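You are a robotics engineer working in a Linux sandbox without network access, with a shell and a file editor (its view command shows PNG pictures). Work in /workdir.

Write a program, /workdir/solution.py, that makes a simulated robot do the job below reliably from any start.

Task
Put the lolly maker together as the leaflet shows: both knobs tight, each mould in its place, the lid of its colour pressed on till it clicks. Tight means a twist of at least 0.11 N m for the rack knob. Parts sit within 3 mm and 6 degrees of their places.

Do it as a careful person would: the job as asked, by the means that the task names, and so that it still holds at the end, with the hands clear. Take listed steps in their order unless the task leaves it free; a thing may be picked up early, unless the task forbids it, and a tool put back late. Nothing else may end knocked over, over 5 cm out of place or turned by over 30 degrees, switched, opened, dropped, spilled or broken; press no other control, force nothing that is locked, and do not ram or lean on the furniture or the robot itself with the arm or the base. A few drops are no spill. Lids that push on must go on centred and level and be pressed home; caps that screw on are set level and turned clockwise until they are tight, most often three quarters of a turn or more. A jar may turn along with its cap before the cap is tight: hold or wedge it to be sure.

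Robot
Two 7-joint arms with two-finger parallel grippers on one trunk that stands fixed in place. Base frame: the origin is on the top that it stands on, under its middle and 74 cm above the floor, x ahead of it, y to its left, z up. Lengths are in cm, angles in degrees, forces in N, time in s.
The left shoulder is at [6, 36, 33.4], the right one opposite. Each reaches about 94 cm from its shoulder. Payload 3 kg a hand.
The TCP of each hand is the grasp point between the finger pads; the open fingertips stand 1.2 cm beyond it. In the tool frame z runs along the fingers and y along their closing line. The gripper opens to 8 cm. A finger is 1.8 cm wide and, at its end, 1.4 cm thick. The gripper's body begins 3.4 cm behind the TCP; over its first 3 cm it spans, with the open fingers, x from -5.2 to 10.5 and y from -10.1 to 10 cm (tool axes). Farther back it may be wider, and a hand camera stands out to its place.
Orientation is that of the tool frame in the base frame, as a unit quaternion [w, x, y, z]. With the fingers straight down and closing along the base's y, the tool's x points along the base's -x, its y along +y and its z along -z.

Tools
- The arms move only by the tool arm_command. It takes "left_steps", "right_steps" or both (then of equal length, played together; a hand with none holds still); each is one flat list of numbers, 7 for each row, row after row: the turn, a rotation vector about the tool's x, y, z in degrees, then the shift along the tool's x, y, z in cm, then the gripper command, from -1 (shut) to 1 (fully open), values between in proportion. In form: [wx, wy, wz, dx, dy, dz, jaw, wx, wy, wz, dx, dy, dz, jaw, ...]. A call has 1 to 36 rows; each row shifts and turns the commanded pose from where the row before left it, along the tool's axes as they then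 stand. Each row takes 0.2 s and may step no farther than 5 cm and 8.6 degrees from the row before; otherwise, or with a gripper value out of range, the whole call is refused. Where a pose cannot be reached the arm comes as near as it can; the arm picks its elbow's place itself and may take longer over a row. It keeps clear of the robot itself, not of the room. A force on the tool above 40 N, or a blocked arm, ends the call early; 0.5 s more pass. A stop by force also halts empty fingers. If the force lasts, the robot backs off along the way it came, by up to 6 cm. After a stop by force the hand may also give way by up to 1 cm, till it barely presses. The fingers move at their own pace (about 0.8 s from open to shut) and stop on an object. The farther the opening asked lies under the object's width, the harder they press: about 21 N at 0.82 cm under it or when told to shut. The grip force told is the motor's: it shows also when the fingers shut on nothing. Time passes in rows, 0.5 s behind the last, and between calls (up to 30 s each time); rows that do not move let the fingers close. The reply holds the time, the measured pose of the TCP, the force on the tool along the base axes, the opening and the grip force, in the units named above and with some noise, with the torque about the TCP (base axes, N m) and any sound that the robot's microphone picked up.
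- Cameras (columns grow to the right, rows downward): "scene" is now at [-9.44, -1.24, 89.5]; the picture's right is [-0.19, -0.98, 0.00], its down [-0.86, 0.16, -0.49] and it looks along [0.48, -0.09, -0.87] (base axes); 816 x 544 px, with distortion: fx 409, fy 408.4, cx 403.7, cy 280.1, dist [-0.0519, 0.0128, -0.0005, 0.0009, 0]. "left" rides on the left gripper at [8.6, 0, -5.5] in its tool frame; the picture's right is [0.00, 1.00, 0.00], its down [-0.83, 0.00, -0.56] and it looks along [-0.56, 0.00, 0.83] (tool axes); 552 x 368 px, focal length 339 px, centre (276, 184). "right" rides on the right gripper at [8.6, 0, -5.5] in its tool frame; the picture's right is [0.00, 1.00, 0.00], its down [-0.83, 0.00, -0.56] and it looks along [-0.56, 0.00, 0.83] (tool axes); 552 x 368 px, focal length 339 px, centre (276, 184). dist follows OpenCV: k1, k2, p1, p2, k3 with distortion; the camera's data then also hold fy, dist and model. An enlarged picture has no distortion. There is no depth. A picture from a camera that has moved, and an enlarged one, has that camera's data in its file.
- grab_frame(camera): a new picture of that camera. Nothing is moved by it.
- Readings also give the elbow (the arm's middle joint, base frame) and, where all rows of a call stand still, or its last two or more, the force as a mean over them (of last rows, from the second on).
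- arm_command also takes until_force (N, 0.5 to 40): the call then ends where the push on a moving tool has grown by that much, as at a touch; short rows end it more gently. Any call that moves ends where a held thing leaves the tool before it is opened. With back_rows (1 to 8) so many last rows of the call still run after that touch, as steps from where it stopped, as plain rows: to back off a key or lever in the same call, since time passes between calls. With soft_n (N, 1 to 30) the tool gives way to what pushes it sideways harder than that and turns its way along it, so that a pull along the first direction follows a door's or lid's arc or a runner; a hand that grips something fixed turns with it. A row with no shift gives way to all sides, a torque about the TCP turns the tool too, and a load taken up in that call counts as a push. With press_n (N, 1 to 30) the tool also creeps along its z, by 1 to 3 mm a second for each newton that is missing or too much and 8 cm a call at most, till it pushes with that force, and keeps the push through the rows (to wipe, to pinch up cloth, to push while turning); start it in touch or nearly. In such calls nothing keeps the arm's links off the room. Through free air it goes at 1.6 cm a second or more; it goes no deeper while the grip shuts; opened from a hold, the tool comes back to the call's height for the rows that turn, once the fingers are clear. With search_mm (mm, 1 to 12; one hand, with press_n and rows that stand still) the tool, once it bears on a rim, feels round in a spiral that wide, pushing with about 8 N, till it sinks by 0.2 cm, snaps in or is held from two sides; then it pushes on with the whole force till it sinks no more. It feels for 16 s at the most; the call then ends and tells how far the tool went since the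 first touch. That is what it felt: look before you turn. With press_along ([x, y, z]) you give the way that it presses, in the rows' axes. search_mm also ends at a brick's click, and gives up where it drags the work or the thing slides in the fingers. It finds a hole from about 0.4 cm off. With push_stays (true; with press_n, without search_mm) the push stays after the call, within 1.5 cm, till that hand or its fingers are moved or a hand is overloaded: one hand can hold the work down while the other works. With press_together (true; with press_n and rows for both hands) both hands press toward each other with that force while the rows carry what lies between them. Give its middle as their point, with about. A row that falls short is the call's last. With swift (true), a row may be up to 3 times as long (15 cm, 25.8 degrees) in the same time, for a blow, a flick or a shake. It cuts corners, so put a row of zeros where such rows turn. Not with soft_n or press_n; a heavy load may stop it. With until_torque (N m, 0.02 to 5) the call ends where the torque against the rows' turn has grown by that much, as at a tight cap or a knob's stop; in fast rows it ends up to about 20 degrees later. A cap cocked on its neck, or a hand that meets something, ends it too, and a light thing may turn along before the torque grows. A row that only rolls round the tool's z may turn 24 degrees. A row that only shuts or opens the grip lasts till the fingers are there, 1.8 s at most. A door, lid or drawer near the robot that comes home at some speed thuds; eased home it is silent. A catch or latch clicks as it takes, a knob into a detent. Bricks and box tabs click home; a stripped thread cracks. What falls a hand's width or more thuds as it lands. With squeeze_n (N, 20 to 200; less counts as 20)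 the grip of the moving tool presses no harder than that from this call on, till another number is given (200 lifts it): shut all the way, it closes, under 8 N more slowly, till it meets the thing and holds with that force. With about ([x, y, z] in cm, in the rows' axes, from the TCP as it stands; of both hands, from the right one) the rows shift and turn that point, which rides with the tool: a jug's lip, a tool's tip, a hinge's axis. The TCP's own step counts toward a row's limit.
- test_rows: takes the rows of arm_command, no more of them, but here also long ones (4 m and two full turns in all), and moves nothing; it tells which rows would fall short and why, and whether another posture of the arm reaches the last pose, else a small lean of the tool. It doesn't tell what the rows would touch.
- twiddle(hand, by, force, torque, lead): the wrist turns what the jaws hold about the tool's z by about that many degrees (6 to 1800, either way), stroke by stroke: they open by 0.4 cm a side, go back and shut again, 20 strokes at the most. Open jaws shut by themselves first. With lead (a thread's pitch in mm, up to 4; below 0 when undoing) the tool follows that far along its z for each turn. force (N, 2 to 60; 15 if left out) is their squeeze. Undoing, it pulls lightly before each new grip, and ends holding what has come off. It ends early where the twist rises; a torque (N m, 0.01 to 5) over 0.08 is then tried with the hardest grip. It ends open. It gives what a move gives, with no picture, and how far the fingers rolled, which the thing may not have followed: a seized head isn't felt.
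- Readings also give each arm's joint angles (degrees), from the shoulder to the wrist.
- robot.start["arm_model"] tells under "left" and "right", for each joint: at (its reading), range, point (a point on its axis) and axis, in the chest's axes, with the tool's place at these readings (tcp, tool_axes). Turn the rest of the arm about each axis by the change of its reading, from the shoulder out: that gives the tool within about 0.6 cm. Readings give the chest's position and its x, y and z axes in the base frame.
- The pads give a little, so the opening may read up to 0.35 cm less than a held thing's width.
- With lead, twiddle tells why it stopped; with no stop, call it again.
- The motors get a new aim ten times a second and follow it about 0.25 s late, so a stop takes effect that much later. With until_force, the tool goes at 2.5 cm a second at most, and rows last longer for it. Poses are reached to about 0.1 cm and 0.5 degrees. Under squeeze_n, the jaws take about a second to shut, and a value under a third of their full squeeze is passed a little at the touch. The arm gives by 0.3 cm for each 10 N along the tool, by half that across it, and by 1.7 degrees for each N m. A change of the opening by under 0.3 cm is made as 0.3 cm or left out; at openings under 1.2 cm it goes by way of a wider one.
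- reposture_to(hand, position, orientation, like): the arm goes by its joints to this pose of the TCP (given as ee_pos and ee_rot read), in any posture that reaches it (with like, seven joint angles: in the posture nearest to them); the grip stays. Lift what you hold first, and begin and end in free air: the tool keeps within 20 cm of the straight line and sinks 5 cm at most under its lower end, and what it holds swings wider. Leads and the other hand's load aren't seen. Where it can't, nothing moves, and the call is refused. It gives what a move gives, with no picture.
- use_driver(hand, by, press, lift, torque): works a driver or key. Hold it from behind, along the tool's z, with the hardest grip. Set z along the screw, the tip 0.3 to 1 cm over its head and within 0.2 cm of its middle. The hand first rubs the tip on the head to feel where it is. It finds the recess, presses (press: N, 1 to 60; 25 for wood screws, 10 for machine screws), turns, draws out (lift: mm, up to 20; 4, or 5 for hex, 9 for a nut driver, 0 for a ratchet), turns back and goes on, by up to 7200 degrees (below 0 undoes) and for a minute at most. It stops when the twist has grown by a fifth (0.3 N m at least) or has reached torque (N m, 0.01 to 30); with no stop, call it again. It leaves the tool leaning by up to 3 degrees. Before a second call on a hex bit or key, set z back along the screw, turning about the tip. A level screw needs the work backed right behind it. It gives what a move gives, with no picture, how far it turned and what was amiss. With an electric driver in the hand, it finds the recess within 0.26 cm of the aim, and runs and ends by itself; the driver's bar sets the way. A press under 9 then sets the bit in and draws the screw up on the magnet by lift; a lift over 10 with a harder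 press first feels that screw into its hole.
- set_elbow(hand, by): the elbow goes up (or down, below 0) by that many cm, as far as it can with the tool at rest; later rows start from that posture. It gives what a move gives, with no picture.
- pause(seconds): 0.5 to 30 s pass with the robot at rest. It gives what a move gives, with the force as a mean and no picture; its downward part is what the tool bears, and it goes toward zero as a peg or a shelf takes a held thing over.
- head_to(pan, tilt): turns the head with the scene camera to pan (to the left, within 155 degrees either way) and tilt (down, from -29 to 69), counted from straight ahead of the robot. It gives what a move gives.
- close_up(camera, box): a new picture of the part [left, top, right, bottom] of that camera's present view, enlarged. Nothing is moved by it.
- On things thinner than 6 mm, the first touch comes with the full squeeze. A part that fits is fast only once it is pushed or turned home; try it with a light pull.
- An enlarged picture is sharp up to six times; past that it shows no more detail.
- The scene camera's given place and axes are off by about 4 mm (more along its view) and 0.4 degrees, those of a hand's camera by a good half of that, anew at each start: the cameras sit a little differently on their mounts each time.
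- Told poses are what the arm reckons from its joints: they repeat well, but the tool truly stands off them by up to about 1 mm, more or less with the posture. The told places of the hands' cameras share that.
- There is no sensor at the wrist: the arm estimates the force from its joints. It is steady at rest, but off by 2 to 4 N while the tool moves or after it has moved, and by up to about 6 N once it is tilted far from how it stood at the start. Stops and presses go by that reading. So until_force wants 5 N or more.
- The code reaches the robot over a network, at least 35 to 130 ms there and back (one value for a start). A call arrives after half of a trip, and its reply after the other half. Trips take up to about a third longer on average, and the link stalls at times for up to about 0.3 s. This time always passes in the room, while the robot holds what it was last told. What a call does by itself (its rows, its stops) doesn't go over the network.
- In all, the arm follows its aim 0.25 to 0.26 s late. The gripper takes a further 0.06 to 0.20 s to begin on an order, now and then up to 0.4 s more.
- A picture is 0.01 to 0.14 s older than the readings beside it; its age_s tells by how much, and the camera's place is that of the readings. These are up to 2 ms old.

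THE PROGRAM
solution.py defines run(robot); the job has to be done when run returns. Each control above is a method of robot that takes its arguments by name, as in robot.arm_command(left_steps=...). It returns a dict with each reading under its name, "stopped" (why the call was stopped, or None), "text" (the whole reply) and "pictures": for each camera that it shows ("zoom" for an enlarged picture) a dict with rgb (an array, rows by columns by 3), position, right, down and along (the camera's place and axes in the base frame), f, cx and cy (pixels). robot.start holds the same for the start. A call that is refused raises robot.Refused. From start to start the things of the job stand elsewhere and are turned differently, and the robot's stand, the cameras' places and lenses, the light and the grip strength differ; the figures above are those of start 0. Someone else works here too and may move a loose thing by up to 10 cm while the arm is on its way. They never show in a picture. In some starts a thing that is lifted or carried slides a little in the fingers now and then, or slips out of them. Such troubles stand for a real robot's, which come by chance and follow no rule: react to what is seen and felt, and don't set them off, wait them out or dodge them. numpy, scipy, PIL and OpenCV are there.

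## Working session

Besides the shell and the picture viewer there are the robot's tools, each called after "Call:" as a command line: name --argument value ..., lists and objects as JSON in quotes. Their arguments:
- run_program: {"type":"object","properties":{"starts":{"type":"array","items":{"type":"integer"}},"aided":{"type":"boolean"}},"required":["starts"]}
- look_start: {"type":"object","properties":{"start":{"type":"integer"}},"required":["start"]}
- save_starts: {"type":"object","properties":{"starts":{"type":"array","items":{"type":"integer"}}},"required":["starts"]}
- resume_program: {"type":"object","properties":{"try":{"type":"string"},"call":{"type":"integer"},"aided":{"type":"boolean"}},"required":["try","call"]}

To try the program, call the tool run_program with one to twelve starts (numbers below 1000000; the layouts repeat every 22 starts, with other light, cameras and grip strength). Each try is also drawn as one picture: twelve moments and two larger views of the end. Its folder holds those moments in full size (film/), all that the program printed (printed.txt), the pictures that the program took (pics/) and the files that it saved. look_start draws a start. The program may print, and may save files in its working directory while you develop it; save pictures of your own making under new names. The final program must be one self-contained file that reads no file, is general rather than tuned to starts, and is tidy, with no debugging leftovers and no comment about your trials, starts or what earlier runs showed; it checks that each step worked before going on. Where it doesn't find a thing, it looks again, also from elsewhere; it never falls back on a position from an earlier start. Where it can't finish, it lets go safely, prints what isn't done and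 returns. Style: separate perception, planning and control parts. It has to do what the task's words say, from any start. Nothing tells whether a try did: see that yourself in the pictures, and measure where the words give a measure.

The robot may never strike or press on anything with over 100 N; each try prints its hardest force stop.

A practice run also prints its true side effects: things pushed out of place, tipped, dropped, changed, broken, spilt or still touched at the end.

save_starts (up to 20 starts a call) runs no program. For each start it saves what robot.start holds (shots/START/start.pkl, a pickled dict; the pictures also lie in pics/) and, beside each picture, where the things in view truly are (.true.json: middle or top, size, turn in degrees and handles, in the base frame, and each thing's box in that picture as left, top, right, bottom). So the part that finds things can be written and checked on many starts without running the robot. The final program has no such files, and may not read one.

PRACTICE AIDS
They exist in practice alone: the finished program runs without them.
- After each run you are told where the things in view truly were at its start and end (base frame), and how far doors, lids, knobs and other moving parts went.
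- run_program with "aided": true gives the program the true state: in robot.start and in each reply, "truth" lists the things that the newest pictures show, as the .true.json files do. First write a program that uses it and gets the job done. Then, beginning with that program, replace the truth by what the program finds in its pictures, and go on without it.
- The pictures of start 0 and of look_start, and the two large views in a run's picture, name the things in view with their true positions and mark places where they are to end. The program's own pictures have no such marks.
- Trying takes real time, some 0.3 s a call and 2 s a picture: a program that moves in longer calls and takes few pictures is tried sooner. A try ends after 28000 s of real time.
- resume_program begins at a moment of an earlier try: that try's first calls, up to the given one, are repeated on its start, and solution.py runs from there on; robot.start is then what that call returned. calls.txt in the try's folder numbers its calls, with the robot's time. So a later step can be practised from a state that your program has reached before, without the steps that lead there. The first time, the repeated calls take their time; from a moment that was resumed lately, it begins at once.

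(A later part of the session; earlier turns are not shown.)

```bash
cd /workdir && cat src/35_eyes.py src/40_scout.py src/50_job.py
```

```text
class Eyes:
    """Takes the pictures."""

    def __init__(self, arms):
        self.arms = arms
        self.cameras = {name: Camera(name, 0.6 if name == "scene" else 0.25) for name in ("scene", *HANDS)}

    def look(self, name, at=None, width=None):
        """A view from a camera; with at and width, enlarged to show that many cm round that point."""
        robot = self.arms.robot
        if at is None:
            picture = robot.grab_frame(camera=name)["pictures"][name]
        else:
            picture = robot.close_up(camera=name, box=self._box(name, at, width))["pictures"]["zoom"]
        view = View(picture, self.cameras[name])
        mask = self._robot_outline(name)
        view.mask_robot(*mask)
        _keep(view, picture, name, ([(b.pose.p, b.pose.R, b.half) for b in mask[0]], *mask[1:]))  #DEV
        return view

    def _box(self, name, at, width):
        lens = self.arms.robot.start["pictures"][name]
        eye = self.arms.pose(name) @ CAMERA_IN_TOOL if name in HANDS else told_pose(lens)
        size, point = vec(*lens["rgb"].shape[1::-1]), eye.local(at)
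        scale = lens["f"] / max(point[2], 1.0)
        half = size / 2 * np.clip(scale * width / size[0], 1 / 6, 1)
        middle = np.clip(vec(lens["cx"], lens["cy"]) + scale * point[:2], half, size - half)
        return [*map(float, middle - half), *map(float, middle + half)]

    def _robot_outline(self, name):
        """The boxes and balls that cover what a camera may see of the robot."""
        arms, boxes = self.arms, []
        centres, radii = [MAST[1].pose((0, 0, z)) for z in range(0, 80, 4)], [4.5] * 20
        for hand, chain in arms.chains.items():
            shown = chain.link < (4 if hand == name else 7)
            boxes += hand_boxes(arms.pose(hand), arms.gap(hand), body=hand != name)
            centres += list(chain.balls(arms.joints(hand))[0, shown])
            radii += list(chain.radii[shown] + 1.2 * (hand != name))
        return boxes, centres, radii


# ======================================================================
# The job: looking round
# ======================================================================

class Scout:
    """Moves the cameras about and keeps the world up to date."""

    def __init__(self, eyes, motion):
        self.eyes, self.motion, self.arms, self.world = eyes, motion, motion.arms, motion.world
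        self.plan = None

    def look_from(self, hand, poses, costs, at=None, width=None):
        """A view from the easiest of the tool poses, as a list that is empty if none can be reached."""
        self.motion.park(other_hand(hand))
        for _, q in self.motion.choices(hand, poses, costs)[:8:3]:
            try:
                self.motion.go(hand, q)
            except Trouble as trouble:
                print(f"Looking from elsewhere: {trouble}.")
                continue
            self.arms.rest(hand)
            return [self.eyes.look(hand, at, width)]
        return []

    def handiest(self, point, distance):
        def cost(hand):
            choices = self.motion.choices(hand, *viewpoints(point, distance, [], solids_of(self.world.standing)))
            return (choices[0][0] if choices else 99) + 200 * (hand in self.world.held)
        return min(HANDS, key=cost)

    def look_round(self, point, distance, count, earlier=(), hand=None):
        """Views of a point from different sides."""
        hand, views = hand or self.handiest(point, distance), []
        for _ in range(count):
            views += self.look_from(hand, *viewpoints(point, distance, [*earlier, *views], solids_of(self.world.standing)))
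        return views

    def look_over(self, spots, distance, count, earlier=()):
        spots = [spot + 2.5 * Z for spot in spots]
        order = sorted(((self.handiest(spot, distance), spot) for spot in spots), key=lambda entry: (entry[0], entry[1][1]))
        return [view for hand, spot in order
                for view in self.look_round(spot, distance, count, views_of(spot, earlier), hand)]

    def overview(self):
        for hand in HANDS:
            self.motion.park(hand)
        return self.eyes.look("scene")

    def get_bearings(self):
        """Finds the table, the leaflet and the stand, calibrates the cameras and reads the leaflet."""
        world = self.world
        _TAG[0] = "wide"  #DEV
        views = [self.overview()]
        world.table = Table(views[0])
        guess = find_large("leaflet", views, world.table)
        if guess:
            views += self.look_round((guess.thing.pose @ LEAFLET_FACE)((0, LEAFLET_SIZE[1] / 2, 0)), 50, 2)
        for spacing in (None, 30):
            if spacing:
                views += self.look_over(world.table.grid(spacing, 8), 52, 1)
            leaflet = find_large("leaflet", views, world.table)
            stand = leaflet and find_large("stand", views, world.table, [leaflet.thing])
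            if stand and stand.good and leaflet.support > 0.35:
                break
        if not stand:
            raise Trouble("the leaflet or the stand is not to be found")
        log("leaflet", leaflet.thing.pose.p, leaflet.thing.pose.yaw, leaflet.support, "stand", stand.thing.pose.p, stand.thing.pose.yaw, stand.support)  #DEV
        world.leaflet, world.stand, world.ceiling = leaflet.thing, stand.thing, CLUTTER_TOP
        world.backdrop = world.table.beyond(world.leaflet.pose.R[:, 1])
        _TAG[0] = "cal"  #DEV
        views = self.calibrate("left") + self.calibrate("right")
        self.calibrate_scene()
        _TAG[0] = "leaflet"  #DEV
        self.find_front(views)
        self.read_leaflet()

    def calibrate(self, hand):
        """Learns how a hand's camera sits on its mount, from views of the stand on several sides."""
        world, camera = self.world, self.eyes.cameras[hand]
        for _ in range(3):
            middle, yaw = world.stand.pose.p, world.stand.pose.yaw
            views = []
            for heading, elevation, distance, aside in ((45, 56, 28, 9), (45, 56, 28, -9), (110, 50, 28, 0),
                                                        (200, 80, 36, 0), (290, 54, 27, 0)):
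                poses = [viewing(middle + aside * direction(yaw + 135), yaw + heading + more, elevation, distance + farther)
                         for more in (0, -20, 20) for farther in (0, 4, 8)]
                views += self.look_from(hand, poses, np.arange(len(poses)) * 0.7, middle, 36)
            found = fit(world.stand, views, (3, 3, 0.05, 0.05, 0.05, 40), (1.2, 0.8, 0.5, 0.3, 0.2, 0.12, 0.1), learn=camera)
            log("calibrated", hand, len(views), found.thing.pose.p, found.thing.pose.yaw, found.support, camera.mount.p, rotvec(camera.mount.R))  #DEV
            if found.support > 0.8 and len(views) > 3:
                self.put_stand(found.thing.pose)
                camera.slack = 0.07
                return views
            camera.mount = Pose()
            self.find_stand([self.overview()])
        return views

    def calibrate_scene(self):
        self.overview()
        view, stand = self.eyes.look("scene", self.world.stand.centre, 40), self.world.stand
        found = fit(stand, [view], (0.03,) * 6, (2.6, 1.8, 1.2, 0.8, 0.5, 0.3, 0.2), learn=view.camera)
        log("scene", view.camera.mount.p, rotvec(view.camera.mount.R), found.support)  #DEV
        if found.good:
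            view.camera.slack = 0.25
        else:
            view.camera.mount = Pose()

    def put_stand(self, pose):
        """Notes where the stand is; its front is taken to face much as before."""
        before = self.world.stand.pose.yaw
        self.world.stand = self.world.stand.at(flat_pose(*pose.p[:2], 0, before + (pose.yaw - before + 90) % 180 - 90))

    def fit_stand(self, views):
        world = self.world
        held = [world.in_hand(hand, self.arms.pose(hand)) for hand in world.held]
        found = fit(world.stand, views, (0.6, 0.6, 0.02, 0.01, 0.01, 3), around=world.loose + held, attached=world.mounted)
        log("  stand", found.thing.pose.p - world.stand.pose.p, found.thing.pose.yaw - world.stand.pose.yaw, "sup", found.support, found.seen)  #DEV
        return found

    def check_stand(self, view):
        """Corrects the stand's place from a hand's view; if that is blocked, the scene camera tells if it has moved."""
        stand, found = self.world.stand, self.fit_stand([view])
        if found.seen > 0.1:
            moved = found.support < min(0.1 + found.seen, 0.4)
            if not moved:
                self.put_stand(found.thing.pose)
        else:
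            found = self.fit_stand([self.eyes.look("scene", stand.centre, 40)])
            moved = found.seen > 0.2 and (found.support < 0.3 or norm(found.thing.centre - stand.centre) > 0.6)
        if moved:
            raise Trouble("the stand is not where it was")

    def find_stand(self, views):
        """Finds the stand, wherever it has got to."""
        world, has_rack = self.world, any(thing.kind == "rack" for thing in self.world.mounted)
        found = self.fit_stand(views_of(world.stand.centre, views))
        if found.support < 0.5:
            found = find_large("rack" if has_rack else "stand", views, world.table, [world.leaflet], (POST_TOP * has_rack,))
        if found:
            self.put_stand(found.thing.pose)

    def find_front(self, views):
        """Turns the stand's frame so that its front, the side with the blue stripe, faces along -y."""
        world = self.world
        side = stripe_side(world.stand, views)
        for hand, heading in itertools.product(HANDS, (90, 270)):
            if side:
                break
            middle, yaw = world.stand.pose.p, world.stand.pose.yaw
            views += self.look_from(hand, [viewing(middle, yaw + heading, 38, d) for d in (28, 34, 40)], (0, 1, 2), middle, 28)
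            side = stripe_side(world.stand, views)
        if not side:
            side = -np.sign(world.leaflet.pose.R[:, 1] @ world.stand.pose.R[:, 1])
            print("The stand's stripe does not show; its front is taken to face the way the leaflet does.")
        if side > 0:
            world.stand = world.stand.at(world.stand.pose @ flat_pose(0, 0, 0, 180))

    def read_leaflet(self):
        world = self.world
        left, right, bottom, top = PLAN_PANEL
        for hand, distance in itertools.product(HANDS[::-1], (36, 46)):
            panel = (world.leaflet.pose @ LEAFLET_FACE)(((left + right) / 2, (bottom + top) / 2, 0))
            ways = [(aside, elevation) for aside in (0, -25, 25) for elevation in (45, 55, 65)]
            poses = [viewing(panel, world.leaflet.pose.yaw + 90 + aside, elevation, distance) for aside, elevation in ways]
            for view in self.look_from(hand, poses, np.arange(len(ways)) * 0.2):
                found = fit(world.leaflet, [view], (1, 1, 0.02, 0.01, 0.01, 2), (1.2, 0.8, 0.5, 0.3))
                self.plan = read_plan(self.eyes.look(hand, panel, 24), found.thing)
                log("plan", self.plan, found.support, found.thing.pose.p, found.thing.pose.yaw)  #DEV
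                if self.plan:
                    return
        raise Trouble("the leaflet cannot be read")

    def missing(self):
        """How many of the job's things are not accounted for."""
        wanted = {("rack", None): 1, ("knob", None): len(STUDS)}
        wanted.update({(kind, colour): self.plan.count(colour) for kind in ("mould", "lid") for colour in COLOURS})
        return sum(max(number - self.world.count(*key), 0) for key, number in wanted.items())

    def survey(self, doubtful=(), thorough=False):
        """Looks at the doubtful places and wherever something new shows; if thorough, all over the table too."""
        world = self.world
        _TAG[0] = "survey"  #DEV
        views = [view for point in doubtful for view in self.look_round(point, 24, 2)]
        wide = self.overview()
        places = coloured_places(wide, world.table, world.others())
        extent = np.vstack([places, world.stand.centre, *(thing.centre for thing in world.loose)])
        scene = self.eyes.look("scene", (extent.min(0) + extent.max(0)) / 2, 1.1 * norm(np.ptp(extent, axis=0)) + 20)
        views = [scene] + views + self.look_over(spots_covering(places, 12), 32, 2, views)
        self.take_stock(views)
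        for sweep in (False, True, False)[:3 if thorough else 1]:
            if self.missing():
                if sweep:
                    spots = spots_covering(unseen_places(views, world.table, world.standing), 13)
                else:
                    spots = spots_covering(np.vstack([coloured_places(view, world.table, world.others()) for view in views]), 9)[:4]
                log("missing", self.missing(), "sweep", sweep, np.array(spots))  #DEV
                views += self.look_over(spots, 38 if sweep else 26, 1 if sweep else 2, views)
                self.take_stock(views)

    def take_stock(self, views):
        """Renews the world from views of the table."""
        world = self.world
        self.find_stand(views)
        self.find_fixtures(views)
        world.mounted = [thing for thing in world.mounted if not is_gone(world.on_stand(thing), views)]
        racks = [thing for thing in world.loose if thing.kind == "rack"]
        remembered, world.loose = [thing for thing in world.loose if thing not in racks], []
        if not world.count("rack"):
            found = find_large("rack", views, world.table, [world.leaflet], (0.0, 1.8, POST_TOP))
            world.loose = [refine(found.thing, views_of(found.thing.centre, views), (), (1, 1, 1, 5, 5, 5)).thing] if found else racks
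        world.loose += find_parts(views, world.table, world.others(), remembered)
        for t in world.fixtures + world.loose: log("  stock", t, t.centre, "tilt", t.pose.tilt, "head", heading_of(t.pose.axis) if t.pose.tilt > 10 else t.pose.yaw)  #DEV
        log("mounted", len(world.mounted), "loose", len(world.loose))  #DEV

    def find_fixtures(self, views):
        """Finds the lids' holders on their tray, and the other tray; those that the views show badly stay as they were."""
        world, fixtures = self.world, []
        for k, kind in enumerate(("holders", "tray")):
            found = find_large(kind, views, world.table, [world.leaflet, *fixtures])
            before = world.fixtures[2 * k:2 * k + 1]
            if found and not (before and (not found.good or norm(found.thing.centre - before[0].centre) < 1.5)):
                before = [found.thing]
            fixtures += [piece for thing in before for piece in (thing, *(other.at(thing.pose) for other in ATTACHED.get(kind, ())))]
        world.fixtures = fixtures

    def confirm(self, thing, hand, strict):
        """Looks at a loose thing from the hand that is about to take it, and returns it as it is now known."""
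        world = self.world
        _TAG[0] = "confirm"  #DEV
        view = self.eyes.look(hand, thing.centre, 34 if thing.kind == "rack" else 18)
        around = world.others(thing)
        alone = fit(thing, [view], (0.5, 0.5, 0.5, 5, 5, 5), around=around)
        shift = norm(np.cross(alone.thing.centre - thing.centre, unit(thing.centre - view.pose.p)))
        log("  confirm", thing, thing.centre, "shift", shift, "sup", alone.support, alone.seen, "share", explained(thing, [view], [evidence(view, thing.colour)])[1])  #DEV
        if is_gone(alone.thing, [view]) or (strict and alone.seen > 0.25 and (shift > 0.6 or alone.support < 0.45)):
            raise Trouble(f"the {thing} is not where it was")
        found = refine(thing, [view, *thing.views[:3]], around, (0.5, 0.5, 0.5, 8, 8, 8))
        log("     joint", found.thing.centre, "tilt", found.thing.pose.tilt, "sup", found.support)  #DEV
        if found.support < 0.3:
            return thing
        world.loose[world.loose.index(thing)] = found.thing
        return found.thing

    def check_held(self, hand, views):
        """Corrects how the thing lies in the hand."""
        world, tool = self.world, self.arms.pose(hand)
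        thing = world.in_hand(hand, tool)
        found = find_held(thing, tool, views, world.others())
        log("  held", tool.local(found.thing.centre) - tool.local(thing.centre), rotvec(tool.R.T @ found.thing.pose.R @ thing.pose.R.T @ tool.R), "sup", found.support, found.seen, "gap", self.arms.gap(hand))  #DEV
        if found.support > 0.4:
            world.held[hand] = thing.at(tool.inverse() @ found.thing.pose)

    def check_seated(self, thing, hand):
        """Looks at a thing of the stand from a hand above it, and returns how high over its place it is."""
        world = self.world
        _TAG[0] = "seated"  #DEV
        view = self.eyes.look(hand)
        self.check_stand(view)
        expected = world.on_stand(thing)
        around = world.loose + [world.stand] + [world.on_stand(other) for other in world.mounted if other is not thing]
        freedom = (0.3, 0.3, 1, 3, 3, 3) if thing.kind == "rack" else (0.06, 0.06, 1, 1, 1, 1)
        found = fit(expected, [view], freedom, around=around)
        log("  seated", thing, found.thing.centre - expected.centre, "tilt", found.thing.pose.tilt, "sup", found.support, found.seen)  #DEV
        if is_gone(found.thing, [view]) or (found.seen > 0.2 and found.support < 0.3) or found.thing.pose.tilt > 3:
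            raise Trouble(f"the {thing} does not sit in its place")
        return found.thing.centre[2] - expected.centre[2]

    def is_lifted(self, mould, hand):
        """Whether a mould has come up with the lid that the hand has lifted."""
        _TAG[0] = "lifted"  #DEV
        return not shows_mouth(self.world.on_stand(mould), self.world.in_hand(hand, self.arms.pose(hand)), self.eyes.look(hand))


# ======================================================================
# The job: the leaflet's steps
# ======================================================================

@dataclass(eq=False)
class Step:
    kind: str
    colour: str
    seat: Pose      # in the stand's frame
    name: str
    failures: int = 0
    shunned: list = field(default_factory=list)    # the tool poses of grips that came to nothing

    def takes(self, thing):
        return (thing.kind, thing.colour) == (self.kind, self.colour)


def leaflet_steps(plan):
    places = [f"{row} {column}" for row in ("back", "front") for column in ("left", "middle", "right")]
    steps = [Step("rack", "blue", Pose((0, 0, POST_TOP)), "the rack")]
    steps += [Step("knob", "blue", Pose((*stud, RACK_TOP)), f"the {side} knob") for stud, side in zip(STUDS, ("left", "right"))]
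    for kind, z in (("mould", PLATE_TOP), ("lid", PLATE_TOP + MOULD_HEIGHT)):
        steps += [Step(kind, colour, Pose((*seat, z)), f"the {colour} {kind} at the {place}")
                  for colour, seat, place in zip(plan, SEATS, places)]
    return steps


class Job:
    PATIENCE = 8    # failures allowed in one step

    def __init__(self, robot):
        self.arms, self.world = Arms(robot), World()
        self.motion = Motion(self.arms, self.world)
        self.scout, self.planner = Scout(Eyes(self.arms), self.motion), Planner(self.motion)
        self.handler = Handler(self.scout, self.planner)
        self.steps, self.doubtful = [], None

    def left_to_do(self):
        seated = [self.world.seated(step.kind, step.seat) for step in self.steps]
        return [step for step, thing in zip(self.steps, seated) if not (thing and thing.fast)]

    def run(self):
        self.scout.get_bearings()
        self.steps = leaflet_steps(self.scout.plan)
        self.survey()
        for _ in range(3):
            if not self.work_through():
                return
            _TAG[0] = "audit"  #DEV
            self.survey([self.world.stand.centre + 5 * Z])
            log("AUDIT", [step.name for step in self.left_to_do()])  #DEV

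    def work_through(self):
        """Does the steps that are left, in their order; False if there are none, or if one keeps failing."""
        if not self.left_to_do():
            return False
        while self.left_to_do():
            step = self.left_to_do()[0]
            log("STEP", step.name)  #DEV
            try:
                self.work_on(step)
            except MISHAPS as trouble:
                print(f"Trouble with {step.name}: {trouble}.")
                log("TROUBLE", trouble, "" if isinstance(trouble, Trouble) else __import__("traceback").format_exc())  #DEV
                step.failures += 1
                if step.failures > self.PATIENCE:
                    return False
                self.recover(step)
        return True

    def work_on(self, step):
        """Takes one step a stage further."""
        world, handler = self.world, self.handler
        seated, self.motion.leeway = world.seated(step.kind, step.seat), 0.0
        if world.held:
            self.deliver(step, next(iter(world.held)))
        elif seated:
            self.doubtful = world.on_stand(seated).centre
            (handler.screw if step.kind == "knob" else handler.reseat)(seated)
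        else:
            self.fetch(step)

    def picks(self, step, things):
        """The ways to pick up a part for a step, or else something that is in the way: (thing, reach, seat)."""
        world, planner = self.world, self.planner

        def ways_to(candidates, seat):
            reaches = [(thing, planner.pick(thing, seat, step.shunned), seat) for thing in candidates]
            return [choice for choice in reaches if choice[1]]

        strays = ways_to([thing for thing in world.loose if world.is_on_stand(thing) and thing not in things], None)
        direct = strays or ways_to(things, step.seat)
        cost = min((reach.cost for _, reach, _ in direct), default=np.inf)
        if strays or cost < 2 * DETOUR[MOVE] - 2:
            return direct
        return ways_to([other for thing in things for other in planner.in_the_way(thing, cost - 8)], None) or direct

    def fetch(self, step):
        """Makes the easiest of the picks for a step."""
        world = self.world
        things = [thing for thing in world.loose if step.takes(thing)]
        self.doubtful = things[0].centre if things else None
        for self.motion.leeway in (0.0, 1.2, 2.4, 3.6):
            choices = self.picks(step, things)
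            if choices:
                break
        else:
            raise Trouble(f"there is no grip on any {step.kind} for it" if things else f"no {step.kind} for it is to be found")
        thing, reach, seat = min(choices, key=lambda choice: choice[1].cost - 30 * world.is_on_stand(choice[0]))
        if thing.kind == "rack" and seat:
            self.doubtful = world.stand.centre
            self.handler.sight_stand(thing, reach, seat)
        self.doubtful = thing.centre
        try:
            hand = self.handler.pick(thing, reach, seat, step.shunned)
        except Trouble:
            step.shunned.append(reach.tool)
            raise
        self.doubtful = None
        if seat is None:
            self.put_aside(step, hand)

    def deliver(self, step, hand):
        """Brings a held thing to its place, by way of the other hand or of the table if its grip asks for that."""
        handler, held = self.handler, self.world.held[hand]
        use = handler.grips[hand].use if step.takes(held) else MOVE
        self.doubtful = self.world.stand.pose(step.seat.p)
        if not ((use == PLACE and handler.place(hand, step.seat)) or (use == PASS and handler.pass_over(hand))):
            self.put_aside(step, hand)

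    def put_aside(self, step, hand):
        step.failures += 1
        self.survey([self.handler.set_down(hand)])
        if step.failures > self.PATIENCE:
            raise Trouble("the parts have been moved about too often")

    def clear_hands(self):
        """Takes the hands out from among the things; an empty one opens first."""
        for hand in HANDS:
            try:
                self.motion.check_grip(hand)
                if hand in self.handler.exits and hand not in self.world.held:
                    self.arms.set_gap(hand, max(self.arms.gap(hand) + 1.2, 4 * (self.arms.jaw[hand] + 1)))
                self.handler.withdraw(hand)
            except Trouble as trouble:
                print(f"While clearing the hands: {trouble}.")

    def survey(self, doubtful=(), thorough=False):
        """Looks round, and notes any loose part that turns out to sit in its place."""
        world = self.world
        self.scout.survey(doubtful, thorough)
        for step, thing in itertools.product(self.steps, list(world.loose)):
            off = (world.stand.pose @ step.seat).local(thing.pose.p)
            if (step.takes(thing) and not world.seated(step.kind, step.seat) and thing.pose.tilt < 8
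                    and norm(off[:2]) < 0.4 and abs(off[2]) < SLACK[step.kind] + 0.15):
                world.loose.remove(thing)
                world.mounted.append(Thing(step.kind, step.colour, step.seat, fast=step.kind in ("rack", "mould")))

    def recover(self, step):
        self.clear_hands()
        lost = not any(map(step.takes, [*self.world.loose, *self.world.held.values()])) and step.failures > 1
        try:
            self.survey([] if self.doubtful is None else [self.doubtful], lost)
        except MISHAPS as trouble:
            print(f"While looking round: {trouble}.")
            log("TROUBLE looking", trouble, "" if isinstance(trouble, Trouble) else __import__("traceback").format_exc())  #DEV

    def finish(self):
        """Puts down whatever is still held and takes the hands well clear."""
        self.clear_hands()
        for hand in HANDS:
            try:
                if hand in self.world.held:
                    self.handler.set_down(hand)
                self.motion.park(hand)
            except Trouble as trouble:
                print(f"While finishing: {trouble}.")


def run(robot):
    job = Job(robot)
    _begin(robot, job)  #DEV
    try:
        job.run()
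    except MISHAPS as trouble:
        print(f"Giving up: {trouble}.")
        log("GIVING UP", __import__("traceback").format_exc())  #DEV
    job.finish()
    left = [step.name for step in job.left_to_do()] if job.steps else ["the whole job"]
    print(f"Not done: {', '.join(left)}." if left else "The lolly maker is put together.")
```

```bash
cd /workdir && cat mock.py | head -330; cat m1.py; cat d0.py; cat d8.py
```

```text
"""Kinematic stand-in for the robot with a ray-cast picture, to shake out logic errors (dev only)."""
from core import *
import core,pickle,json,os
class Refused(Exception): pass
RGB={'red':(.6,.08,.07),'yellow':(.7,.58,.08),'green':(.1,.45,.18),'blue':(.1,.22,.6),'wood':(.5,.37,.24),'white':(.8,.8,.8),'grey':(.45,.45,.47)}
def hit(s,o,d):
    o=s.pose.local(o); d=d@s.pose.R+1e-12
    if isinstance(s,Box):
        a,b=(-s.half-o)/d,(s.half-o)/d; lo=np.minimum(a,b); t=lo.max(-1); ok=t<np.maximum(a,b).min(-1)
        return np.where(ok&(t>.5),t,np.inf),np.abs(s.pose.R[2][lo.argmax(-1)])
    z0,r0,z1,r1=s.ends; k=(r1-r0)/(z1-z0); ro=r0+k*(o[2]-z0); rd=k*d[...,2]
    A=d[...,0]**2+d[...,1]**2-rd**2; B=o[0]*d[...,0]+o[1]*d[...,1]-ro*rd; C=o[0]**2+o[1]**2-ro**2
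    D=B*B-A*C; t=(-B-np.sqrt(np.maximum(D,0)))/A; z=o[2]+t*d[...,2]
    t=np.where((D>0)&(z>z0)&(z<z1)&(t>.5),t,np.inf); sh=np.full(t.shape,.4)
    for zz,r in ((z0,r0),(z1,r1)):
        u=(zz-o[2])/d[...,2]; m=(norm(o[:2]+u[...,None]*d[...,:2])<r)&(u<t)&(u>.5); t=np.where(m,u,t); sh=np.where(m,1.,sh)
    return t,sh
def points_of(t):
    P=[]
    for s in SOLIDS[t.kind]:
        if isinstance(s,Box): P.append(s.surface(.3))
        else:
            z0,r0,z1,r1=s.ends; P+=[s.pose(circle(np.interp(z,(z0,z1),(r0,r1)),z,24)) for z in np.linspace(z0,z1,int((z1-z0)/.3)+2)]
    P=np.vstack(P)
    if t.kind=='rack': P=P[np.all([norm(P[:,:2]-h)>BORE for h in SEATS],0)&np.all([norm(P[:,:2]-h)>.5 for h in STUDS],0)]
    return P
class Sim:
    Refused=Refused
    def __init__(s,n,things,seed=0,slips=0.):
        s.start=pickle.load(open(f'shots/{n}/start.pkl','rb')); s.things=things; s.t=0.; s.rng=np.random.default_rng(seed); s.slips=slips
        A=Arms(s); s.ch=A.chains; s.q={h:A.joints(h) for h in HANDS}; s.gap={h:8. for h in HANDS}; s.held={}; s.spin={}; s.warned=set(); s.heard=None; s.clicked=set(); s.calls=0
        s.P={t.kind:points_of(t) for t in things if t.kind in('mould','lid','knob','rack')}; s.stand=[t for t in things if t.kind=='stand'][0]; s.tool={h:s.ch[h].pose(s.q[h]) for h in HANDS}
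        s.start.update(s.reply())
    def warn(s,*a):
        if a[:3] not in s.warned: s.warned.add(a[:3]); log('SIM',*a)
    def reply(s,stopped=None,**more):
        r={'t':s.t,'stopped':stopped,'text':''}; s.calls+=1
        for h in HANDS:
            p=s.tool[h]; x,y,z,w=Rotation.from_matrix(p.R).as_quat()
            r.update({h+'_ee_pos':p.p.tolist(),h+'_ee_rot':[w,x,y,z],h+'_joint angles':s.q[h].tolist(),h+'_finger_gap':s.gap[h],h+'_contact_force':[0,0,0],h+'_torque':[0,0,0],h+'_grip_force':21.*(h in s.held)})
        if s.heard: r['heard'],s.heard=s.heard,None
        return {**r,**more}
    def render(s,eye,f,c,size):
        u,v=np.meshgrid(np.arange(size[0])+.5,np.arange(size[1])+.5); d=np.stack([(u-c[0])/f,(v-c[1])/f,0*u+1],-1)@eye.R.T
        T=np.where(d[...,2]<0,-eye.p[2]/np.minimum(d[...,2],-1e-9),1e5); p=(eye.p+T[...,None]*d)@turn(Z,45)
        im=np.where(((p[...,0]<95)&(p[...,0]>-25)&(p[...,1]>-54)&(p[...,1]<40))[...,None],TABLE_TINT*.42,vec(.25,.22,.3))
        hands=[(b.moved(s.tool[h]),None) for h in HANDS for b in finger_boxes(s.gap[h])+HAND_BODY[:2]]
        for so,t in [(so,t) for t in s.things for so in t.solids[:2 if t.kind=='leaflet' else 9]]+hands:
            q=eye.local(so.corners())
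            if q[:,2].max()<1: continue
            uv=c+f*q[:,:2]/np.maximum(q[:,2:],.3); lo=np.clip(uv.min(0)-2,0,size).astype(int); hi=np.clip(uv.max(0)+2,0,size).astype(int)
            if (hi<=lo).any(): continue
            w=np.s_[lo[1]:hi[1],lo[0]:hi[0]]; tt,sh=hit(so,eye.p,d[w]); m=tt<T[w]
            if not m.any(): continue
            col=np.tile(vec(*RGB[t.colour]) if t else vec(.1,.1,.1),(m.sum(),1))
            if t:
                L=t.pose.local(eye.p+tt[m][:,None]*d[w][m]); dl=d[w][m]@t.pose.R
                if t.kind=='tray': col[(np.abs(L[:,:2])<TRAY_HALF-TRAY_RIM).all(1)]=RGB['grey']
                if t.kind=='stand': col[(L[:,1]<-5.79)&(abs(L[:,0])<5)]=RGB['blue']
                if t.kind=='leaflet':
                    F=LEAFLET_FACE.local(L); col[:]=.75
                    for (x,y),k in zip(SEATS,s.plan): col[(norm(F[:,:2]-(13+x*.6,4.5+y*.6))<1)&(abs(F[:,2])<.05)]=RGB[k]
                thru=np.zeros(len(L),bool)
                if t.kind=='stand': thru=norm(np.maximum(abs(L[:,:2])-(10.7,4),0))>1.81
                if t.kind=='rack':
                    E=L+dl*((np.where(dl[:,2]<0,0,RACK_THICK)-L[:,2])/dl[:,2])[:,None]
                    thru=np.any([(norm(L[:,:2]-h)<BORE)&(norm(E[:,:2]-h)<BORE) for h in SEATS],0)
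                m[m]=~thru; col=col[~thru]
            T[w][m]=tt[m]; im[w][m]=col*(.75+.25*sh[m])[:,None]
        im=cv2.GaussianBlur(im,(0,0),.7)+s.rng.normal(0,.004,im.shape)
        return {'rgb':np.clip(im*255,0,255).astype(np.uint8),'position':eye.p,'right':eye.R[:,0],'down':eye.R[:,1],'along':eye.R[:,2],'f':f,'cx':c[0],'cy':c[1]}
    plan='red yellow green green red yellow'.split()
    def lens(s,n):
        L=s.start['pictures'][n]; return (s.tool[n]@CAMERA_IN_TOOL if n in HANDS else told_pose(L)),L['f'],vec(L['cx'],L['cy']),L['rgb'].shape[1::-1]
    def grab_frame(s,camera): return {'pictures':{camera:s.render(*s.lens(camera))}}
    def close_up(s,camera,box):
        e,f,c,size=s.lens(camera); k=size[0]/(box[2]-box[0]); return {'pictures':{'zoom':s.render(e,f*k,(c-box[:2])*k,size)}}
    def inside(s,t,P):
        d=distance_to(t.solids,P); L=t.pose.local(P)
        if t.kind=='rack': d=np.max([d,*(BORE+.1-norm(L[:,:2]-h) for h in SEATS)],0)
        if t.kind=='mould': d=np.where(L[:,2]>.2,np.maximum(d,1.75-norm(L[:,:2])-.1*(L[:,2]<6)),d)
        if t.kind=='holders': d=np.max([d,*(1.75-norm(L[:,:2]-(x,y)) for x in(-7.5,0,7.5) for y in(0,7.5))],0)
        return d.min()
    def touch(s,h):
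        """deepest overlap of the hand or its load with anything"""
        tool=s.tool[h]; own=s.held.get(h,(None,))[0]; out=[(9,None,None)]
        H=tool(np.vstack([b.surface(.7) for b in finger_boxes(s.gap[h])+HAND_BODY])); out.append((H[:,2].min(),'hand','table'))
        fixed=own is not None and s.is_fixed(own); P=own.pose(s.P[own.kind]) if own and not fixed else None
        if P is not None: out.append((P[:,2].min(),own,'table'))
        for t in s.things:
            if t is own or norm(t.centre-tool.p)>45: continue
            out.append((s.inside(t,H),'hand',t))
            if P is not None:
                d=s.inside(t,P)
                if t.kind=='stand' and own.kind=='knob': d=max(d,0) if s.stud(own) is None else own.pose.p[2]-5.35
                out.append((d,own,t))
        o=other_hand(h); out.append((distance_to([b.moved(s.tool[o]) for b in finger_boxes(s.gap[o])+HAND_BODY],H).min(),'hand','other hand'))
        return min(out,key=lambda e:e[0])
    def stud(s,t):
        L=s.stand.pose.local(t.centre); return next((k for k in STUDS if norm(L[:2]-k)<.25),None)
    def is_fixed(s,t): return t in s.spin or t in s.clicked or (t.kind=='rack' and any(k.kind=='knob' for k in s.spin))
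    def place(s,h,q,pose=None):
        before=s.tool[h]; s.q[h]=q; s.tool[h]=pose or s.ch[h].pose(q)
        if h in s.held:
            t,rel=s.held[h]
            if t in s.spin: s.screw(t,rotvec(before.R.T@s.tool[h].R)[2])
            elif not s.is_fixed(t):
                t.pose=s.tool[h]@rel
                if t.centre[2]>9 and s.rng.random()<s.slips: log('SIM slip',t); del s.held[h]; s.gap[h]=0.; s.fall(t); return 'the held thing left the tool'
    def screw(s,t,by):
        s.spin[t]=min(s.spin[t]+by,2000); t.pose.p[2]=5.35-.55*s.spin[t]/2000
    def fall(s,t):
        L=s.stand.pose.inverse()@t.pose
        if t.kind=='knob' and s.stud(t) and L.p[2]<7: s.spin[t]=0; t.pose=s.stand.pose@Pose((*s.stud(t),5.35)); return
        for k,z,at in [('mould',PLATE_TOP,h) for h in SEATS]+[('lid',7.4,h) for h in SEATS]+[('rack',POST_TOP,(0,0))]:
            if t.kind==k and norm(L.p[:2]-at)<.35 and L.p[2]<z+2.5 and L.tilt<8: t.pose=s.stand.pose@flat_pose(*at,z,np.round(L.yaw/180)*180 if k=='rack' else L.yaw); return
        P=t.pose(s.P[t.kind]); others=[o for o in s.things if o is not t]
        if min(P[:,2].min(),*(s.inside(o,P) for o in others))<.5 and (t.pose.tilt<10 or t.kind=='lid'): return
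        log('SIM falls',t,t.centre)
        for k in range(300):
            ax=direction(s.rng.uniform(0,360),{'mould':86,'lid':115}.get(t.kind,0)); t.pose=axis_pose(t.centre+s.rng.normal(0,.5,3),ax); t.pose.p[2]-=t.pose(s.P[t.kind])[:,2].min()
            for z in (0,.8):
                t.pose.p[2]+=z
                if min(s.inside(o,t.pose(s.P[t.kind])) for o in others)>-.02 and norm(s.stand.pose.local(t.centre)/(1.6,1,9))>11: return
    def jaw(s,h,j):
        g=(j+1)*4; tool=s.tool[h]
        if h in s.held:
            if g>s.gap[h]+.2:
                t=s.held.pop(h)[0]; s.gap[h]=g
                if not s.is_fixed(t) and not any(t is e[0] for e in s.held.values()): s.fall(t)
            return
        for t in s.things:
            if t.kind in s.P and g<s.gap[h]:
                L=tool.local(t.pose(s.P[t.kind])); L=L[(abs(L[:,0])<.9)&(L[:,2]>-.6)&(L[:,2]<1.2)&(abs(L[:,1])<s.gap[h]/2)]
                if len(L) and np.ptp(L[:,1])>g:
                    off=(L[:,1].max()+L[:,1].min())/2
                    if abs(off)>.3: s.warn('off-centre grip',t,s.calls,off)
                    if not s.is_fixed(t): t.pose=t.pose.shifted(-off*tool.R[:,1])
                    s.gap[h]=np.ptp(L[:,1]); s.held[h]=(t,tool.inverse()@t.pose); return
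        s.gap[h]=g
    def rows(s,h,steps,swift=False):
        R=np.reshape(steps,(-1,7))
        if len(R)>36 or (norm(R[:,3:6])>5).any() or ((norm(R[:,:3])>8.6)&((norm(R[:,:2])>1e-6)|(abs(R[:,2])>24)|(norm(R[:,3:6])>0.3))).any() or (abs(R[:,6])>1).any(): raise Refused('bad rows')
        return R
    def arm_command(s,left_steps=None,right_steps=None,until_force=None,until_torque=None,press_n=None,**o):
        for h,steps in (('left',left_steps),('right',right_steps)):
            if steps is None: continue
            own=s.held.get(h,(None,))[0]
            if press_n and press_n>15 and own and own.kind=='lid' and own.pose.p[2]<7.7 and own not in s.clicked: s.clicked.add(own); s.heard='snap'
            for r in s.rows(h,steps):
                s.t+=.2; n=int(norm(r[3:6])/(.1 if until_force else 1.))+1; p0=s.tool[h]; d0=s.touch(h)[0] if np.any(r[:6]) else 0
                for k in range(1,n+1) if np.any(r[:6]) else ():
                    g=p0@Pose(r[3:6]*k/n,turn(r[:3],k/n)); q,ok=s.ch[h].solve(g.p[None],g.R[None],s.q[h][None],14,.03)
                    if not ok[0]: s.warn('falls short',h,s.calls); return s.reply('the arm fell short')
                    why=s.place(h,q[0],g)
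                    if why: return s.reply(why)
                    d,a,b=s.touch(h); own=s.held.get(h,(None,))[0]
                    if until_torque and s.spin.get(own,0)>=2000: return s.reply('the twist at the wrist rose to the torque asked for')
                    if until_force and d<-.02 and d<d0-.01:
                        if own and own.kind=='lid' and getattr(b,'kind',0)=='mould' and norm(b.pose.local(own.pose.p)[:2])<.3: s.clicked.add(own); s.heard='snap'
                        log('   SIMTOUCH',d,a,b); return s.reply('the force on the tool rose')
                    if d<-.15: s.warn('collision',a,b,d,s.tool[h].p)
                s.jaw(h,r[6])
        s.t+=.5
        return s.reply()
    def test_rows(s,**k): return {}
    def pause(s,seconds): s.t+=seconds; return s.reply()
    def reposture_to(s,hand,position,orientation,like):
        q0=s.q[hand]; n=int(np.abs(like-q0).max()/4)+1; s.t+=1+n*.12
        for q in np.linspace(q0,like,n+1)[1:]:
            why=s.place(hand,q)
            if why: return s.reply(why)
            d,a,b=s.touch(hand)
            if d<-.1: s.warn('collision in transit',a,b,d,s.tool[hand].p)
        return s.reply()
    def twiddle(s,hand,by,force=15,torque=None,lead=0):
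        s.jaw(hand,-1); t=s.held.get(hand,(None,))[0]; s.t+=by/15; why=None
        if t in s.spin:
            s.screw(t,by); why='the twist at the wrist rose to the torque asked for' if s.spin[t]>=2000 else None
        s.jaw(hand,(s.gap[hand]+.8)/4-1); return s.reply(why,**{'fingers rolled':by})
def layout(n):
    if os.path.exists(f'lay/{n}.pkl'): return [Thing(k,c,Pose(p,R)) for k,c,p,R in pickle.load(open(f'lay/{n}.pkl','rb'))]
import sys,os,core,mock,time,traceback
from core import *
exec(open(sys.argv[1]).read(),core.__dict__)
for n in map(int,sys.argv[2:]):
    S=mock.Sim(n%22,mock.layout(n%22),n,float(os.environ.get('SLIP',0))); d=f'/workdir/mk/{n}'; os.system(f'rm -rf {d}; mkdir -p {d}'); os.chdir(d); core._N[0]=0; t0=time.time()
    S.moves=int(os.environ.get('MOVES',0))
    try: core.run(S)
    except Exception: print(traceback.format_exc()[-900:])
    print(n,'sim',round(S.t),'real',round(time.time()-t0),'clicked',len(S.clicked),'knobs',list(S.spin.values()),flush=True); os.system('grep "SIM " log.txt | cut -c1-150 | head'); os.chdir('/workdir')

def _note(self,hand,tag):
    arms=self.arms; r=arms.reply; tq=r[hand+"_torque"][2]; rolled=r.get("fingers rolled"); p=arms.pose(hand)
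    T=arms.robot.grab_frame(camera=hand).get("truth") or []
    K=[t for t in T if "knob" in t["name"] and norm(vec(*t["centre"])-p.p)<4]; S=[t for t in T if "stand" in t["name"]]
    log("KNOB",tag,"rolled",rolled,"tq",tq,"handyaw",p.yaw,"gap",arms.gap(hand),"grip",r[hand+"_grip_force"],"knob",[(t["yaw"],t["centre"][2]) for t in K],"stand",[t["yaw"] for t in S],"q",arms.joints(hand).round())
def _wind(self,hand,gap):
    arms=self.arms; grip=arms.pose(hand).shifted(-.2*Z); T=.22 if self.world.count("knob")and len(self.world.mounted)==2 else .14
    def back(): arms.set_gap(hand,gap); arms.move(hand,grip); arms.settle(hand,grip,.08,.6)
    _note(self,hand,"start T=%.2f"%T)
    for k in range(6):
        s=arms.call("twiddle",hand=hand,by=600,lead=1.0,torque=T); _note(self,hand,"tw "+(s or "")[:12]); back()
        if s: break
    arms.set_gap(hand,0); _note(self,hand,"gripped")
    for k in range(6):
        n=1 if k<3 else 3
        arms.play(hand,[[0,0,8,0,0,0,arms.jaw[hand]]]*n+arms.still_rows(hand,2)); _note(self,hand,"own %d"%(8*n))
    back(); s=arms.call("twiddle",hand=hand,by=120,lead=1.0,torque=.22); _note(self,hand,"tw120 "+(s or "")[:12]); back()
    return True
Handler.wind_down=_wind
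_ls=leaflet_steps
def leaflet_steps(plan): return [s for s in _ls(plan) if s.colour in ("blue","green")]
```

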